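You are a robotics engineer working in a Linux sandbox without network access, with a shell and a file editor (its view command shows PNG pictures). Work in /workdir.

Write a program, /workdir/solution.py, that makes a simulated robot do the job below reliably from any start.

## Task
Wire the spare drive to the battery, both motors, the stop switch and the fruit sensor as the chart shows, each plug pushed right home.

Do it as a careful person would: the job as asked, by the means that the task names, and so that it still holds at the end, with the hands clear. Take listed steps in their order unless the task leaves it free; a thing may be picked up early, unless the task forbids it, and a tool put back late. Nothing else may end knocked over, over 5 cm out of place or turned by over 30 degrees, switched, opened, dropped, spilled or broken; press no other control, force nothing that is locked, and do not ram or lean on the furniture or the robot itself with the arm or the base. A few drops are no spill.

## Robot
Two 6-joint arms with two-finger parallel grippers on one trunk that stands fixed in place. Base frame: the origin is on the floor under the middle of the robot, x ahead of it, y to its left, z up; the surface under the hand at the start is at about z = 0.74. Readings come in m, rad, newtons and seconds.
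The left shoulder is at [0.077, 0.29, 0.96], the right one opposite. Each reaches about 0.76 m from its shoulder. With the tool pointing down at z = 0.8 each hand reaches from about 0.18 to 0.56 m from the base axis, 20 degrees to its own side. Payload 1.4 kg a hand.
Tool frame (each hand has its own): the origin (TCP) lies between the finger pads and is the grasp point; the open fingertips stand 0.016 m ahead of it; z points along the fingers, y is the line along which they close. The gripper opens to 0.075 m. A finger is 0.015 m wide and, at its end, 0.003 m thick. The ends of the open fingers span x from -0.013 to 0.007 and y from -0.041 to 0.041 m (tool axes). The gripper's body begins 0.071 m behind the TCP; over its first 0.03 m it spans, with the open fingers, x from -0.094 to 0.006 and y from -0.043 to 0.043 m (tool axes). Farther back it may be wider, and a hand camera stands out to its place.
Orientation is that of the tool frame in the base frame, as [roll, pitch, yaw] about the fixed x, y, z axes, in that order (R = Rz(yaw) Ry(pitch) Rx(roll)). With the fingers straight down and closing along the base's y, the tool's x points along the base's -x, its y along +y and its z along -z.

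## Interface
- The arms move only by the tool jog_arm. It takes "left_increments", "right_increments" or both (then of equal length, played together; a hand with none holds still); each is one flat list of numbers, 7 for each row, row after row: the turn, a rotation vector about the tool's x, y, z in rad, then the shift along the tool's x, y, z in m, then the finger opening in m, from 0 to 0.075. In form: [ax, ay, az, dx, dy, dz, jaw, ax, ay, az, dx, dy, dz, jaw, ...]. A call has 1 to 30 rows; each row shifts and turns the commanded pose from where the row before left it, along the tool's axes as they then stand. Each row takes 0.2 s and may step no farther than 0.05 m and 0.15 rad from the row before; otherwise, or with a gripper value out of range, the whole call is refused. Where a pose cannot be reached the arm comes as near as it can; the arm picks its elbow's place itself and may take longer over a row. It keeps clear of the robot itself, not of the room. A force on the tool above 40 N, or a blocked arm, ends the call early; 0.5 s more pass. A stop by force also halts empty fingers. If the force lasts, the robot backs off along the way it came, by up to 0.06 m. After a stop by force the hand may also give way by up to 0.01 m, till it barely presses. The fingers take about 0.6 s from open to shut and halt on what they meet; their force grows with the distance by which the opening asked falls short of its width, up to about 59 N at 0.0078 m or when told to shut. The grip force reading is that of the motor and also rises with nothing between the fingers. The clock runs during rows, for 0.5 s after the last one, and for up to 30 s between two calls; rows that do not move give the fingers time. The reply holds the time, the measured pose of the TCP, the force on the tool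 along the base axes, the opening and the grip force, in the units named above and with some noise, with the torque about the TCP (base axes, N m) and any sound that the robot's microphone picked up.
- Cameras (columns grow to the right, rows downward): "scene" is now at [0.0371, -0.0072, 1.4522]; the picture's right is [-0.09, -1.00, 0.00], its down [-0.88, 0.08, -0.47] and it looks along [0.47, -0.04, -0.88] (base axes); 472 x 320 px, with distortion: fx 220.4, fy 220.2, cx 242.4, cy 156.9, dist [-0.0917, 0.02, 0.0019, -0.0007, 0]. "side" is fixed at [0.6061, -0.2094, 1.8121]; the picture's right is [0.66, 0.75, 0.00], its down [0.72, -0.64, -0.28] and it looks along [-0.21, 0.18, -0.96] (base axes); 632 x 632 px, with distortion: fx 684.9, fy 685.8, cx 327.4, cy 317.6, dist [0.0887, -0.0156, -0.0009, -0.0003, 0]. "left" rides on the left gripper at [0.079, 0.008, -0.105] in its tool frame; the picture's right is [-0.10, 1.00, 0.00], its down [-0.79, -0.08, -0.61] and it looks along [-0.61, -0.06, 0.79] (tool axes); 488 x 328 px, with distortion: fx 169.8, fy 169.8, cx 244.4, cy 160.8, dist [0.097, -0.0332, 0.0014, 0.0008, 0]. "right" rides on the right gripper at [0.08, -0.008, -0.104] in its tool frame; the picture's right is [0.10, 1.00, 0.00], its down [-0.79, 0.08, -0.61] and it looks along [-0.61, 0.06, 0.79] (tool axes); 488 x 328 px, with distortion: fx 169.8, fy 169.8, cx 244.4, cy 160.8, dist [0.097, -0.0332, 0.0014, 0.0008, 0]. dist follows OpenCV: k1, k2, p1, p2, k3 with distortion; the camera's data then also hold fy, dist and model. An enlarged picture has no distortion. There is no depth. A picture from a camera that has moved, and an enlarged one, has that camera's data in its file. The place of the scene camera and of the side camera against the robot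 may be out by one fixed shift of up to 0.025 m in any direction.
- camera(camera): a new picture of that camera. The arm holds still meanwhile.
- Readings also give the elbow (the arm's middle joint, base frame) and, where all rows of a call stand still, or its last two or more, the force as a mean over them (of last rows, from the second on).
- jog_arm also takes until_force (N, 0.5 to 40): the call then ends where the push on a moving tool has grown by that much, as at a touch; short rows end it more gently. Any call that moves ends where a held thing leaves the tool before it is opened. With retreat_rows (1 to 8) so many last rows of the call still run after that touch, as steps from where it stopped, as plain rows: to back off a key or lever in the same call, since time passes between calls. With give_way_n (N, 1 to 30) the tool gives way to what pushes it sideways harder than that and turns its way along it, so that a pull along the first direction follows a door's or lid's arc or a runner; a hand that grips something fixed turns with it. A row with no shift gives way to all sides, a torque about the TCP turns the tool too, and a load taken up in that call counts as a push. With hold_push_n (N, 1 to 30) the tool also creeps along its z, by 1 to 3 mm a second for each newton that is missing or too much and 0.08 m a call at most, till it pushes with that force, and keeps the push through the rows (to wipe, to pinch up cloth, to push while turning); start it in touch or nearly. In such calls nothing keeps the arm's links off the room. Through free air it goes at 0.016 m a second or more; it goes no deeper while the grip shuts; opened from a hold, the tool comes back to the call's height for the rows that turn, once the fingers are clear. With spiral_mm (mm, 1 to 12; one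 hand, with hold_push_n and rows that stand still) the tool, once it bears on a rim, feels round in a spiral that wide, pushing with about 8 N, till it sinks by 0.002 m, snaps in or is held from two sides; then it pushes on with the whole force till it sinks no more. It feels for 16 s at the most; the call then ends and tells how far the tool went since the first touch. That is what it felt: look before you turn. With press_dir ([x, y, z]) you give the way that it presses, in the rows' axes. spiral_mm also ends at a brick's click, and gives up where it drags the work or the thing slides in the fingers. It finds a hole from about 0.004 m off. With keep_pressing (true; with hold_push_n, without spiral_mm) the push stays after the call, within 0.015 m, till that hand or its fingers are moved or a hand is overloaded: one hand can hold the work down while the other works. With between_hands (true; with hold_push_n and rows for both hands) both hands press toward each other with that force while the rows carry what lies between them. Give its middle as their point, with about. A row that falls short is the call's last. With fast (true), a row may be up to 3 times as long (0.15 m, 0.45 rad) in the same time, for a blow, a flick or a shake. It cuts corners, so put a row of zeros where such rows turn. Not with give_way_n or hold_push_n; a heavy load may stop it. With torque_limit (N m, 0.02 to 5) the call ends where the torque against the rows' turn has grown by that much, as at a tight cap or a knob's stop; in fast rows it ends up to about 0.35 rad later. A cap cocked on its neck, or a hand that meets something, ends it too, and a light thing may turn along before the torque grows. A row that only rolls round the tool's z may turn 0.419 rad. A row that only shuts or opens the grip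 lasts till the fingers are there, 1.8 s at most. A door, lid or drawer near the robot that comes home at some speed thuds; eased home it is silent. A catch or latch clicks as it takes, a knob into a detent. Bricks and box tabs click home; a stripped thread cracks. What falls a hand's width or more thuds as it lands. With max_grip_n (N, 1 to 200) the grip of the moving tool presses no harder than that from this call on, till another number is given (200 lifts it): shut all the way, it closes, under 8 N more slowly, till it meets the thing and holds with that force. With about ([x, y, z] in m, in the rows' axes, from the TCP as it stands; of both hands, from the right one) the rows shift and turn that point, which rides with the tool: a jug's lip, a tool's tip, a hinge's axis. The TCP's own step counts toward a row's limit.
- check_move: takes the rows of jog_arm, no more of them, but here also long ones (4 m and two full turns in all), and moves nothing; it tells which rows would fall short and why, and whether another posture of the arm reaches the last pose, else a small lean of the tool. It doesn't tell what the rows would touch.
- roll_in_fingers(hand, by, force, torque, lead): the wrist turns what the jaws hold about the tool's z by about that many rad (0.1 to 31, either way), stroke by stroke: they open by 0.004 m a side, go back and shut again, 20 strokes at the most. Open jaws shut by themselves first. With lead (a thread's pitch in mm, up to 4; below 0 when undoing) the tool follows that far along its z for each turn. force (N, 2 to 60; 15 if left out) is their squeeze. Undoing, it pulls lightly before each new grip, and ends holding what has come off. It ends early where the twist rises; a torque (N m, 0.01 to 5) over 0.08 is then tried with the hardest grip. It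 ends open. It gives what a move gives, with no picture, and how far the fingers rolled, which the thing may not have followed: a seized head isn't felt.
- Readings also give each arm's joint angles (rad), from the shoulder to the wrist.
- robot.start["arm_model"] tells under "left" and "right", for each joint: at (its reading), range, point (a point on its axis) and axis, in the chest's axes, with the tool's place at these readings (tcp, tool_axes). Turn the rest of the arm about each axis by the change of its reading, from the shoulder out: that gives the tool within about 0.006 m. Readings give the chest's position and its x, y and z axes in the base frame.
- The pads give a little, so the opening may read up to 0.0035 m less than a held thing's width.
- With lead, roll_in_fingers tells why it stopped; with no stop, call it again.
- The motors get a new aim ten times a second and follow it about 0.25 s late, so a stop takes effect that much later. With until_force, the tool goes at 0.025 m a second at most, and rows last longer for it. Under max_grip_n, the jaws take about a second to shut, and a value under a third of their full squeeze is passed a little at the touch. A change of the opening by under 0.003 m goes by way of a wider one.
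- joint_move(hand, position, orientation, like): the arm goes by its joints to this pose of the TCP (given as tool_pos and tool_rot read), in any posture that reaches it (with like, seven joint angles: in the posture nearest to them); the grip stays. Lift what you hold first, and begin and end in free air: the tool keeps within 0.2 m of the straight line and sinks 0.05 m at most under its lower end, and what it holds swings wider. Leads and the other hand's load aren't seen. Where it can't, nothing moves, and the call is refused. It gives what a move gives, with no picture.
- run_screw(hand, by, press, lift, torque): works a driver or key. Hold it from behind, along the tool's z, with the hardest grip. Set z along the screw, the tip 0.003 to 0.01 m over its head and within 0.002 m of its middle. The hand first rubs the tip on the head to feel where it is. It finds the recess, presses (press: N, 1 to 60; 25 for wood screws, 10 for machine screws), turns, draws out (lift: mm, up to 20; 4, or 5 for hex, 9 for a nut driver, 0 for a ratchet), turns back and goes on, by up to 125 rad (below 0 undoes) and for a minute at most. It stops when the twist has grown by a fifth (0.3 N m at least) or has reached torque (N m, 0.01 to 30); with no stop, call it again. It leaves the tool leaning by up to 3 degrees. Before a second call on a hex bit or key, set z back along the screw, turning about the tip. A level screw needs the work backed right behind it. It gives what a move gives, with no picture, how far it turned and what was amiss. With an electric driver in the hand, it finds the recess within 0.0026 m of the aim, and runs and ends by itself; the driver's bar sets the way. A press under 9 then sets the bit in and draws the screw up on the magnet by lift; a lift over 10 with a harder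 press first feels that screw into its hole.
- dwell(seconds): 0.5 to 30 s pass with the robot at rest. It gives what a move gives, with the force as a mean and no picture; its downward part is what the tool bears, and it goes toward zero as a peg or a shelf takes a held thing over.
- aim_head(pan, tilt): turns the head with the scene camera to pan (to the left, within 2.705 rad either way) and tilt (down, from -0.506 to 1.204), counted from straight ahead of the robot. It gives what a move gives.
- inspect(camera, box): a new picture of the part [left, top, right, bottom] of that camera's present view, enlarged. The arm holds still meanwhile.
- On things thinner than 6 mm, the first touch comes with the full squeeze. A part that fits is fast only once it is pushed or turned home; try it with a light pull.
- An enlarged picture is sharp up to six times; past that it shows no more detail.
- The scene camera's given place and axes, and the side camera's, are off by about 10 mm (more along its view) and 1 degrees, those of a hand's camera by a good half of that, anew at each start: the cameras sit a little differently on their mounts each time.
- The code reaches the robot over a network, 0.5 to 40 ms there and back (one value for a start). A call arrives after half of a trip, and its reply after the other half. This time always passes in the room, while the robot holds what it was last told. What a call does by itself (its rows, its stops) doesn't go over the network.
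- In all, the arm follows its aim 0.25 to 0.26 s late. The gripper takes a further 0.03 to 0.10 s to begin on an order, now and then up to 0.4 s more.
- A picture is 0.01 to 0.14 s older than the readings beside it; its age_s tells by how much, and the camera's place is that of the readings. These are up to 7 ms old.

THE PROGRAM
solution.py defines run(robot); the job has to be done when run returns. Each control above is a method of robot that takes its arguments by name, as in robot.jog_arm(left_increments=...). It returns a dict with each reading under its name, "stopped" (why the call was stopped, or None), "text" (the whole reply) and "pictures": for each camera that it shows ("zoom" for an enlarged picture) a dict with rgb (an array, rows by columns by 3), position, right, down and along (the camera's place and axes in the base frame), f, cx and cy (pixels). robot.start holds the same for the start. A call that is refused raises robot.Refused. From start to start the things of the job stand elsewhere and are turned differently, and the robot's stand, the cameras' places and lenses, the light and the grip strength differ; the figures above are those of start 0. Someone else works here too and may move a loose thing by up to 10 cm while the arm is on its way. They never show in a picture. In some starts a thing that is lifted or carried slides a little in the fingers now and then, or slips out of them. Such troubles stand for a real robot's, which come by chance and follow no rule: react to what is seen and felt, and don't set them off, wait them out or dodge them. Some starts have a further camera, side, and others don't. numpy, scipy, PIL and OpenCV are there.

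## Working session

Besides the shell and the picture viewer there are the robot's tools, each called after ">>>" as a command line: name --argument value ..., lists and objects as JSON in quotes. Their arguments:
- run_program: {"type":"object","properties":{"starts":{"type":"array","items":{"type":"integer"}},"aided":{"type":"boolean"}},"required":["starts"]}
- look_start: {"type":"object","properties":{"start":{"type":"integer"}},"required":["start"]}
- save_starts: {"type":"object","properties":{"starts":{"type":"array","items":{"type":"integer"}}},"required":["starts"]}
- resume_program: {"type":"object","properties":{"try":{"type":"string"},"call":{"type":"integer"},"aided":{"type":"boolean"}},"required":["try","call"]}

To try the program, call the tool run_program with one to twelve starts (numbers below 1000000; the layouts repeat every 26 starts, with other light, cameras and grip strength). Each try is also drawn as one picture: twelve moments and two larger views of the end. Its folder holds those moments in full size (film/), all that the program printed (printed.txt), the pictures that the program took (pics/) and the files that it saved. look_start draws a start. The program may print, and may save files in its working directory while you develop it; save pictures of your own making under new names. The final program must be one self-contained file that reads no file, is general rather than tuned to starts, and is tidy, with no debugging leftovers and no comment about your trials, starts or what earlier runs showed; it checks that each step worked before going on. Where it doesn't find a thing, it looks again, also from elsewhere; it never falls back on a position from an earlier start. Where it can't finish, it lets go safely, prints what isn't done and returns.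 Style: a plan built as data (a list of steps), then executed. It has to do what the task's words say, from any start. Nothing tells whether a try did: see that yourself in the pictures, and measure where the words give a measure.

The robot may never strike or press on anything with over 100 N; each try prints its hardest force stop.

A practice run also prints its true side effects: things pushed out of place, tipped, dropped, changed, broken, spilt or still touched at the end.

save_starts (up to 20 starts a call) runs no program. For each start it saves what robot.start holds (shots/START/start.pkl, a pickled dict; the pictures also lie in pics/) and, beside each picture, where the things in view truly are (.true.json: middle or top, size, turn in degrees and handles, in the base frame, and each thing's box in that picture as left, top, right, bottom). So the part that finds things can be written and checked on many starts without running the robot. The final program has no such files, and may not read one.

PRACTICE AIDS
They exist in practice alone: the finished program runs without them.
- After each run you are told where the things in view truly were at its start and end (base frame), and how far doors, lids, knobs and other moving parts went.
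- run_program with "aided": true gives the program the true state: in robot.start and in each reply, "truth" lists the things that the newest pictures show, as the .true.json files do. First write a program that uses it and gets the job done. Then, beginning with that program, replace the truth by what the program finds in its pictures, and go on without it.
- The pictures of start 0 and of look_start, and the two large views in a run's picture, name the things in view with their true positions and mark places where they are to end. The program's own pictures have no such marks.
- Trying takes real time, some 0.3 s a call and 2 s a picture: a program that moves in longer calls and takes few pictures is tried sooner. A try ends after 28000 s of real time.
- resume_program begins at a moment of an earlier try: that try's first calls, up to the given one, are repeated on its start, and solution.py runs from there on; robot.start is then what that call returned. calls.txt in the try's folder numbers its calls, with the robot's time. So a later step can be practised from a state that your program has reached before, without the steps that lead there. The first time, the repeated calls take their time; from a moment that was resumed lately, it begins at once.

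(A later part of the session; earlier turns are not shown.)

View /workdir/v/a.png

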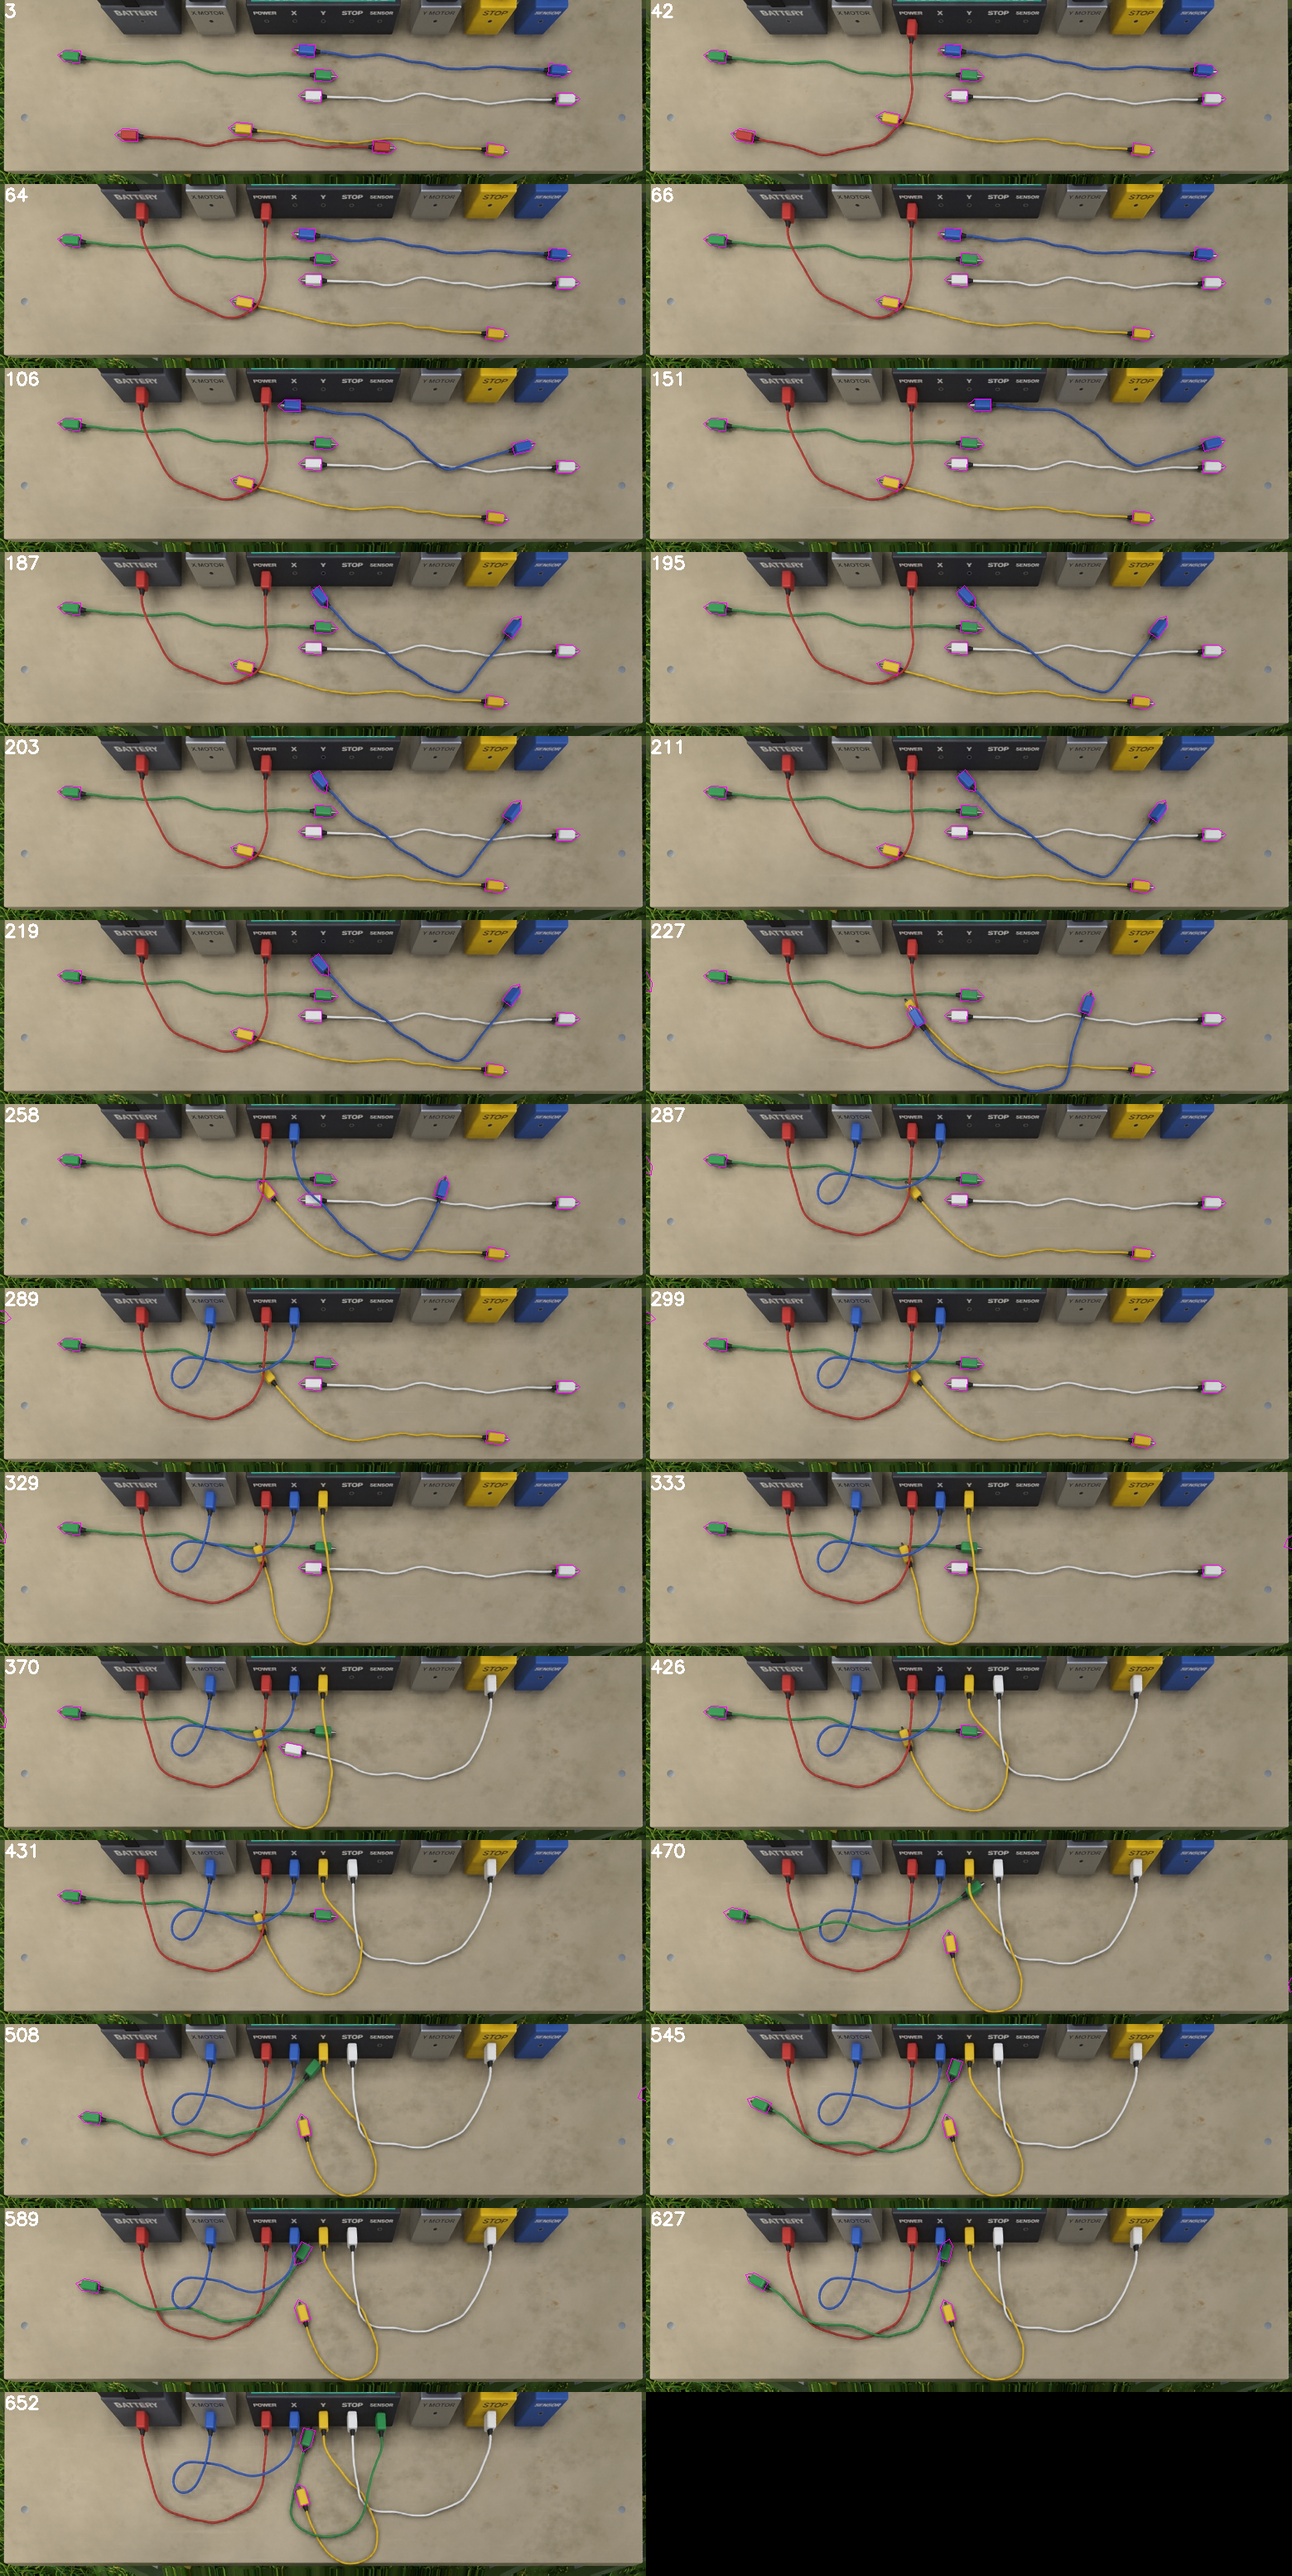

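```bash
cd /workdir && cat exp10.py; ls -t *.py | head -12; cat t17.py | head -80
```

```text
def _run(robot):
    h=Hand(robot,'left');R=[]
    h.move(hand_pose((0.4,0.29,0.86),0,0.7))
    cur=h.chain.tool(h.angles+h.lead)
    for x in (0.24,0.28,0.32,0.36):
        for y in (0.0,0.1,0.2,0.3,0.4,0.5):
            for hd in (-120,-90,-60,-30,0,30,60,90,120):
              for z in (0.76,0.86):
                T=hand_pose((x,y,z),np.radians(hd),np.radians(40))
                q,miss=h.chain.solve(T,h.chain.rest)
                if miss>1e-3: R.append((x,y,z,hd,q,None));continue
                if q[2]<2.35: R.append((x,y,z,hd,q,'skip'));continue
                r=robot.check_move(left_increments=[float(v) for v in (*gap(cur,T),0.03)])
                R.append((x,y,z,hd,q,r['text']))
    LOG.append(dict(k='chk',R=R,last={k:v for k,v in r.items() if k!='pictures'}))
t17.py
dev.py
t16.py
solution.py
exp10.py
t15.py
t14.py
t13.py
sv.py
t12.py
t11.py
t10.py
from dev import *
L=load(18,0);S=[e for e in L if e['k']=='survey'];C=mkcolours(S[0]['tint'])
for e in S[::2]+S[-1:]:
    t=time.time();f=resurvey(e,C);l=likeliest(f,e['gaps'])
    g={}
    for s in e['gaps']:
        v=ev(e['views'][np.searchsorted([x[-1] for x in STRIPS],SOCKETS[s].place[1])]);v.blind*=0
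        r=sight_gap(v,e['place'],C,s);g[s]=None if r is None else round(r*1e3,1)
    print(e['n'],len(l)+len(e['gaps']),'%.1fs'%(time.time()-t),' '.join('%s%.2f%s'%(p.colour[0],sc,'' if any(p is q for q in l) else '!') for sc,p in sorted(f,key=lambda x:x[0])[:6]),[float(x) if x is not None else x for x in g.values()])
```

```bash
cd /workdir && sed -n 1,62p runs/018_start0/log.txt | cut -c1-170; cat t14.py | head -60
```

```text
0 cal left 8 [-0.4 -0.3  1.2  0.6 -1.1 -1.6  0.5  0.5  0.1] [1.7 4.1 5.2] [ 0.0016  0.0064 -0.017  -0.0047]
1 cal right 7 [ 0.4 -1.1  1.7  3.7  0.1  2.  -0.1  0.5 -0.3] [-0.8  6.9  7.1] [ 0.0013 -0.0087 -0.0178 -0.0001]
2 survey t=81 cpu=12 {}  10 
3 MOVE call 83 left red [  -0.9   -3.5  -94.8 -213.  -107.8    8.5] cov [] grasp 0.0 -> POWER port [ -90. -150. -110.]
4    plug [  -1.2   -0.1  -93.  -216.  -114.1   10. ] tool z 84.1
5    plug [  -0.7   -0.1  -92.7 -216.2 -111.8   11.3] tool z 54.1
6     weak find 4 red 0.74 0.99 True
7    plug [  -0.6   -0.8  -92.4 -215.1 -111.6   13.2] tool z 39.9
8    gripped 0.0149 59.7 [-214.5 -102.9   26.6]
9    pin [  1.7   0.1  -0.1 -25.3   1.4  -3.2] F [-2.6  1.1  1. ] held [-1.1  0.2  1.   2.1 -0.3 -1.2] 8
10    pin [-0.   0.4  0.6 -4.6  3.6 -0.3] F [ 1.6 -1.2 -0.3] held [-0.9  0.2  0.8  2.2 -0.2 -1.4] 6
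11    pin [-0.2 -0.3  0.4 -4.2  1.   0.1] F [ 2.6 -0.2 -0.3] held [-0.8  0.3  0.7  2.3 -0.1 -1.5] 6
12    push 0 
13    pin [-0.2 -0.7 -0.1  1.8 -2.8  1.9] F [-3.6  1.   1.2] held [-0.8  0.3  0.7  2.2 -0.2 -1.4] 5
14    push 3 
15    pin [ 0.2 -0.1 -0.5  1.9 -2.8  1.8] F [-7.7  0.9  1.4] held [-0.8  0.3  0.7  2.3 -0.1 -1.5] 5
16    push 6 
17    pin [ 0.1 -0.1 -0.5  2.1 -2.7  1.8] F [-10.2   1.1   0.5] held [-0.8  0.3  0.7  2.2 -0.1 -1.5] 5
18    push 8 
19    pin [ 0.2 -0.1 -0.5  2.  -2.6  1.8] F [-11.6   1.3   1.4] held [-0.8  0.3  0.8  2.3 -0.2 -1.5] 5
20    push 8 
21    pin [ 0.  -0.  -0.4  2.2 -2.2  1.5] F [-10.    1.4   0.2] held [-0.8  0.3  0.7  2.3 -0.1 -1.5] 5
22    pin [-0.1 -1.2  1.   0.  -0.9 -0.5] F [ 2.8 -1.9 -2.5] held [-0.8  0.3  0.7  2.3 -0.1 -1.5] 5
23    pin [ 0.6 -0.4 -1.  -6.7 -3.3  0.6] F [-1.8  0.9 -0.4] held [-1.   0.1  0.9  2.2 -0.2 -1.4] 5
24    pin [-0.3  0.2 -0.1 -5.  -0.2  0.3] F [-1.1  1.   0.4] held [-0.9  0.2  0.9  2.2 -0.2 -1.4] 5
25    push 0 
26    pin [-0.4 -0.3 -0.3  1.7 -0.8  4.4] F [-4.2  1.3  0. ] held [-0.8  0.4  0.8  2.2 -0.2 -1.4] 5
27    pin [-0.1  0.2 -0.1 -8.   3.   1.4] F [ 3.1 -1.5 -1.2] held [-0.8  0.4  0.7  2.3 -0.1 -1.5] 6
28    pin [ 0.2 -0.7  0.5 -4.   1.   1.4] F [0.4 0.6 1. ] held [-0.9  0.4  0.8  2.3 -0.2 -1.5] 6
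29    pin [ 0.2 -0.1  0.4 -5.3  0.1 -0. ] F [-2.5  2.3  0.8] held [-0.8  0.2  0.7  2.3 -0.2 -1.5] 6
30    push 0 
31    pin [ 0.2 -0.1 -0.4  1.4 -2.7  0.4] F [-3.4  1.3  1.3] held [-0.8  0.4  0.7  2.2 -0.2 -1.5] 5
32    push 3 
33    pin [ 0.3  0.2 -0.   3.   0.2 -0.1] F [-6.4  1.4  0.8] held [-0.8  0.4  0.6  2.3 -0.1 -1.5] 5
34    push 11 14
35    TEXT heard: snap
36    pin [ 0.9  1.7 -0.1 11.   0.2 -0.3] F [-19.4   1.6   3.5] held [-0.7  0.4  0.6  2.3 -0.1 -1.5] 5
37    relaxed [-1.  -1.6  1.4]
38    relaxed [-1.  -1.6  1.4]
39    SEAT POWER port -1.1
40     weak find 44 red 0.67 0.88 True
41 survey t=179 cpu=18 {'POWER port': np.float64(0.2)}  9 
42 MOVE call 213 left red [  -1.2   -9.6   79.8 -192.4  414.8    7.5] cov [] grasp 0.0 -> battery [  90. -140.  410.]
43    plug [   2.2   -0.4   78.9 -194.3  416.6    6.8] tool z 89.4
44    plug [   0.8   -0.5   79.  -195.6  416.4    8.3] tool z 50.0
45    plug [   0.8   -0.4   78.7 -195.5  414.6    8.8] tool z 37.0
46    gripped 0.015 59.1 [-196.6  405.1   22.4]
47    pin [ -0.6  -0.4   0.3 -26.8   1.   -0.7] F [-2.7 -0.6  1.9] held [-0.4 -0.1  0.2  0.8 -0.1 -1.8] 2
48    pin [-0.3  0.9  0.2 -6.2  0.3 -1.3] F [-1.5 -0.1 -1.2] held [-0.6 -0.1  0.6  0.7 -0.2 -1.8] 1
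49    pin [ 0.  -0.   0.4 -5.4  0.9 -0.6] F [ 2.   0.7 -2.3] held [-0.8 -0.3  0.7  0.8 -0.2 -1.8] 1
50    push 0 
51    pin [0.3 0.4 0.3 2.5 0.9 2. ] F [-3.7  0.4  1.2] held [-1.  -0.2  0.9  0.6 -0.3 -1.4] 1
52    push 3 
53    pin [-0.1  0.2  0.   2.8  0.1 -0.1] F [-4.1 -0.4 -0.9] held [-0.9  0.   0.8  0.6 -0.2 -1.5] 1
54    push 6 
55    pin [-0.2  0.1  0.   4.2  0.1 -0.1] F [-6.9 -0.9 -0.5] held [-0.8  0.   0.7  0.6 -0.2 -1.5] 1
56    push 11 14
57    TEXT heard: snap
58    pin [-0.4  1.9 -0.2 10.7  0.1 -0.4] F [-20.1  -0.2   3. ] held [-0.7  0.1  0.7  0.7 -0.2 -1.7] 1
59    relaxed [1.8 0.8 0.3]
60    relaxed [1.8 0.8 0.3]
61    SEAT battery -1.3
from dev import *
def lever(ch,ang):
    tool,piv,ax=ch.links(ang)
    return -np.cross(ax,apply(tool,[0,0,-0.09])-piv)[:,2]
sets=[]
for s in (0,3,7):
    L=load(19,s);st=[e for e in L if e['k']=='start'][0]['start'];cal=[e for e in L if e['k']=='mv'][0]['cal']
    for hh in [e for e in L if e['k']=='hand']:
        ch=Chain(st,hh['side']);C=[c for c in cal if c['side']==hh['side'] and c['n']>=3]
        sets.append((s,hh,ch,C,[lever(ch,c['angles']) for c in C]))
def errs(S,x,g):
    s,hh,ch,C,tau=S
    b=hh['bench']@turn(z=x[12])@shift(*x[13:16]);m=hh['mount']@nudge(x[6:12])
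    return np.array([gap(b@c['cam']@inv(m),ch.tool(c['angles']+x[:6]+g[:6]*t-g[6:]*np.clip(c['lead']/FRICTION*1.5,-1,1))) for c,t in zip(C,tau)])
G=np.r_[[.1]*6,[.003]*6]
def res(u): return np.r_[u,np.concatenate([(errs(S,u[12+16*i:28+16*i]*MODEL_DOUBT,u[:12]*G)/spread(.004,.001)).ravel() for i,S in enumerate(sets)])]
r=least_squares(res,np.zeros(12+16*len(sets)),loss='soft_l1',f_scale=2,max_nfev=10)
g=r.x[:12]*G;print(g[:6],g[6:]*1e3)
for i,S in enumerate(sets):
    x=r.x[12+16*i:28+16*i]*MODEL_DOUBT;e=errs(S,x,g);print(S[0],np.degrees(e[:,:3].std(0)).round(2),(e[:,3:].std(0)*1e3).round(1),(abs(e[:,3:]).max()*1e3).round(1),np.degrees(x[:9]).round(1),(x[9:12]*1e3).round(1),x[12:].round(4))
print([(c['look'],c['n']) for c in cal if c['side']=='left'])
```

```bash
cd /workdir && cat exp9.py | head -50; for f in t12 t13 t15 t16; do echo "#### $f"; cat $f.py; done | cut -c1-220
```

```text
MV=[];CAL=[]
_play=Arm.play
def play(self,commands,rest,pace=1,**o):
    a0=self.angles.copy();l0=self.lead.copy()
    try: _play(self,commands,rest,pace,**o)
    finally: MV.append(dict(side=self.side,a0=a0,l0=l0,cmds=commands,a1=self.angles.copy(),tag=CUR.get('tag'),F=self.read('ft_force'),M=self.read('moment')))
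Arm.play=play
def _run(robot):
    job=Job(robot);job.find_bench()
    rng=np.random.default_rng(1)
    for h in job.hands:
        CUR['tag']='cal'
        looks=LOOKOUTS[:2]+[(-0.05,-0.1,0.1,0,40),(-0.1,-0.15,0.1,-60,40),(-0.2,-0.25,0.09,-70,40),(-0.2,-0.05,0.08,-45,40),(-0.2,0.1,0.08,-80,40),(-0.2,0.15,0.08,60,40),(-0.2,0.4,0.08,70,40),(-0.1,0.45,0.08,-30,40),(-0.06,0.38,0.09,0,40),(-0.1,0.3,0.08,70,40)]+LOOKOUTS[2:]
        for x,y,z,hd,ln in looks:
            goal=hand_pose((x,h.sign*y-h.rough_bench[1,3],z),*np.radians([h.sign*hd,ln]))
            if not h.reaches(goal): say('no reach',h.side,x,y,z,hd);continue
            try: h.move(goal,rest=3)
            except Setback as e: say('stop',h.side,x,y,z,hd,h.angles,e);continue
            doubt=spread(0.04,[0.015,0.02,0.01])/(1+min(len(h.fixes),2))
            for search in (False,True)[len(h.fixes)<2:]:
                cam,soc=h.sight_row(SOCKETS,doubt,WIDE_SEARCH,search)
                if len(soc)>=3:
                    h.fixes.append((h.angles,cam));h.refine_model();break
            CAL.append(dict(side=h.side,angles=h.angles,lead=h.lead,cam=cam,n=len(soc),look=(x,y,z,hd,ln),F=h.read('ft_force'),M=h.read('moment')))
        h.jaw=0.015
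        for name in SOCKETS:
            if not serves(h,name): continue
            CUR['tag']='far'
            h.move(shift(CLEAR_OF_ROW,SOCKETS[name].place[1],CARRY_HEIGHT)@GRASPS[0].tool)
            for k,d in enumerate((0.075,0.06,0.05,0.043,0.037)):
                CUR['tag']=(name,k)
                goal=shift(0,*rng.normal(0,0.001,2))@shift(z=0.005)@seated(name,d)@GRASPS[0].tool
                h.move(goal);MV[-1]['goal']=h.solve(goal,h.angles)[0];MV[-1]['err']=six(inv(goal@inv(GRASPS[0].tool)@PIN)@h.tool@inv(GRASPS[0].tool)@PIN)
            CUR['tag']='far'
            h.move(shift(CLEAR_OF_ROW,SOCKETS[name].place[1],CARRY_HEIGHT)@GRASPS[0].tool)
        h.park()
        LOG.append(dict(k='hand',side=h.side,bench=h.rough_bench,errors=h.errors,mount=h.told_mount))
    LOG.append(dict(k='mv',mv=MV,cal=CAL))
#### t12
from dev import *
L=load(18,0)
st=pickle.load(open('shots/0/start.pkl','rb'))
class RB: start=st
H={s:Hand(RB,s) for s in('left','right')}
hs=[e for e in L if e['k']=='hands'][0]
for h,er in zip(H.values(),hs['errors']): h.rough_bench=hs['bench'];h.errors=er
h=H['left']
for z in(.07,.03,.016,0):
  T=raised(grasp_pose(shift(-.2162,-.323,.0158)@turn(z=np.radians(-94.4)),GRASPS[0]),z)
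  q,m=h.solve(T,h.chain.rest);tool,piv,ax=h.chain.links(q);J=np.vstack([np.cross(ax,tool[:3,3]-piv).T,.2*ax.T])
  print(q,m,np.linalg.svd(J)[1][-1],piv[2:4].round(3).tolist())
for n in SOCKETS:
  for h in H.values():
    if serves(h,n):
      q,m=h.solve(seated(n)@GRASPS[0].tool,h.chain.rest);tool,piv,ax=h.chain.links(q);J=np.vstack([np.cross(ax,tool[:3,3]-piv).T,.2*ax.T]);print(n,h.side,q.round(2),np.linalg.svd(J)[1][-1].round(3))
#### t13
from dev import *
import json
out={}
for s in range(26):
    st=pickle.load(open(f'shots/{s}/start.pkl','rb'));v=mkview(st['pictures']['scene'])
    guess=shift(-0.53,0,-TABLE_Z)@v.told_pose
    P=match_colours(v,guess,np.array([5,5,20,40,70,10])*1e-3)
    B=v.told_pose@inv(P);pl={}
    for f in glob.glob(f'shots/{s}/pics/*.true.json'):
        t=json.load(open(f));t=t if isinstance(t,list) else t.get('things',t)
        for th in t:
            n=th.get('name','')
            if n.endswith(' plug'): pl.setdefault(n[:-5],set()).add(tuple(np.round(th['centre'],3)))
    out[s]=(B[:2,3],pl)
    print('%2d row %.2f %5.2f'%(s,*B[:2,3]),' | '.join(c[0]+' '+' '.join('%4d,%4d'%tuple((np.array(p[:2])-B[:2,3])*1000) for p in sorted(pl.get(c,[]),key=lambda p:-p[1])) for c in LEAD_COLOURS))
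pickle.dump(out,open('lay.pkl','wb'))
#### t15
from dev import *
sets=[]
for s in (0,3,7):
    L=load(19,s);mv=[e for e in L if e['k']=='mv'][0]['mv'];st=[e for e in L if e['k']=='start'][0]['start']
    for side in('left','right'):
        ch=Chain(st,side);M=[m for m in mv if m['side']==side]
        cmd=ch.tool(M[0]['a0']);rows=[]
        for m in M:
            cmd=cmd@inv(ch.tool(m['a0']+m['l0']))@ch.tool(m['cmds'][-1])
            q,miss=ch.solve(cmd,m['a1']);prev=m['cmds'][-2] if len(m['cmds'])>1 else m['a0']+m['l0']
            dc=m['cmds'][-1]-prev;d=m['a1']-m['a0']
            if abs(q-m['a1']).max()>.08: q=m['a1']+np.sign(dc)*FRICTION;cmd=ch.tool(q);print('glitch',s,side,len(rows),m['a1'].round(2),m['cmds'][-1].round(2))
            tool,piv,ax=ch.links(m['a1']);J=np.cross(ax,apply(tool,[-.02,0,.03])-piv).T
            sl=(abs(d)>.003)&(np.sign(d)==np.sign(dc))
            rows.append((np.sign(d)*sl,q-m['a1'],J,isinstance(m['tag'],tuple) and m['tag'][1]))
        sets.append(rows)
        S,l=np.array([r[0] for r in rows]),np.array([r[1] for r in rows])
        print(s,side,np.array([(l[S[:,j]>0,j].mean()-l[S[:,j]<0,j].mean())/2 for j in range(6)])*1e3)
F0=np.array([5.5,17,14,16,11,11])*1e-3
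for g,a in [(1,0),(.6,0),(.4,0),(.25,0),(.6,.1),(.4,.1),(.25,.1),(.4,.2),(.25,.2),(.15,.1)]:
    E={1:[],2:[],3:[],4:[]}
    for rows in sets:
        o=np.zeros(6);F=F0.copy()
        for s,l,J,k in rows:
            inn=(l-o-s*F)*abs(s)
            if k: E[k].append(J@inn)
            o+=g*inn;F+=a*s*inn
    print(g,a,[(np.sqrt((np.array(v)**2).mean(0))*1e3).round(1).tolist() for v in E.values()])
#### t16
from dev import *
L=load(18,0);D=pickle.load(open('t8.pkl','rb'));R={e['n']:e for e in L if e['k']=='row'}
txt=open('runs/018_start0/log.txt').read().split('\n')
st=pickle.load(open('shots/0/start.pkl','rb'))
class RB: start=st
H={s:Hand(RB,s) for s in('left','right')}
hs=[e for e in L if e['k']=='hands'][0]
for h,er in zip(H.values(),hs['errors']): h.rough_bench=hs['bench'];h.errors=er
rng=np.random.default_rng(0);out={}
for n,s,ang,cam,soc,g in D[::2]:
    tip=inv(H[s].mount)@inv(GRASPS[0].tool)@PIN;p=(cam@tip)[:3,3]
    if p[0]<-0.012 or abs(p[2]-.04)>.008: continue
    name=min(SOCKETS,key=lambda k:abs(SOCKETS[k].place[1]-p[1]))
    e=R[n];vs=[ev(v) for v in e['views']];doubt=spread(0.008,0.002)
    g=cam@nudge(rng.normal(size=6)*spread(.006,.0012))
    for key,(v,names) in dict(both=(vs,e['names']),wide=(vs[:1],e['names']),zoom=(vs[1:],e['names']),eboth=(vs,[]),ewide=(vs[:1],[]),ezoom=(vs[1:],[])).items():
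        c,_=locate_camera(v,g,g,doubt,names,NEAR_SEARCH)
        out.setdefault(name,{}).setdefault(key,[]).append(((c@tip)[:3,3]-p)*1e3)
for name,o in out.items():
    print(name,len(o['both']),' '.join('%s %s'%(k,np.sqrt((np.array(v)**2).mean(0)).round(1)) for k,v in o.items()))
```

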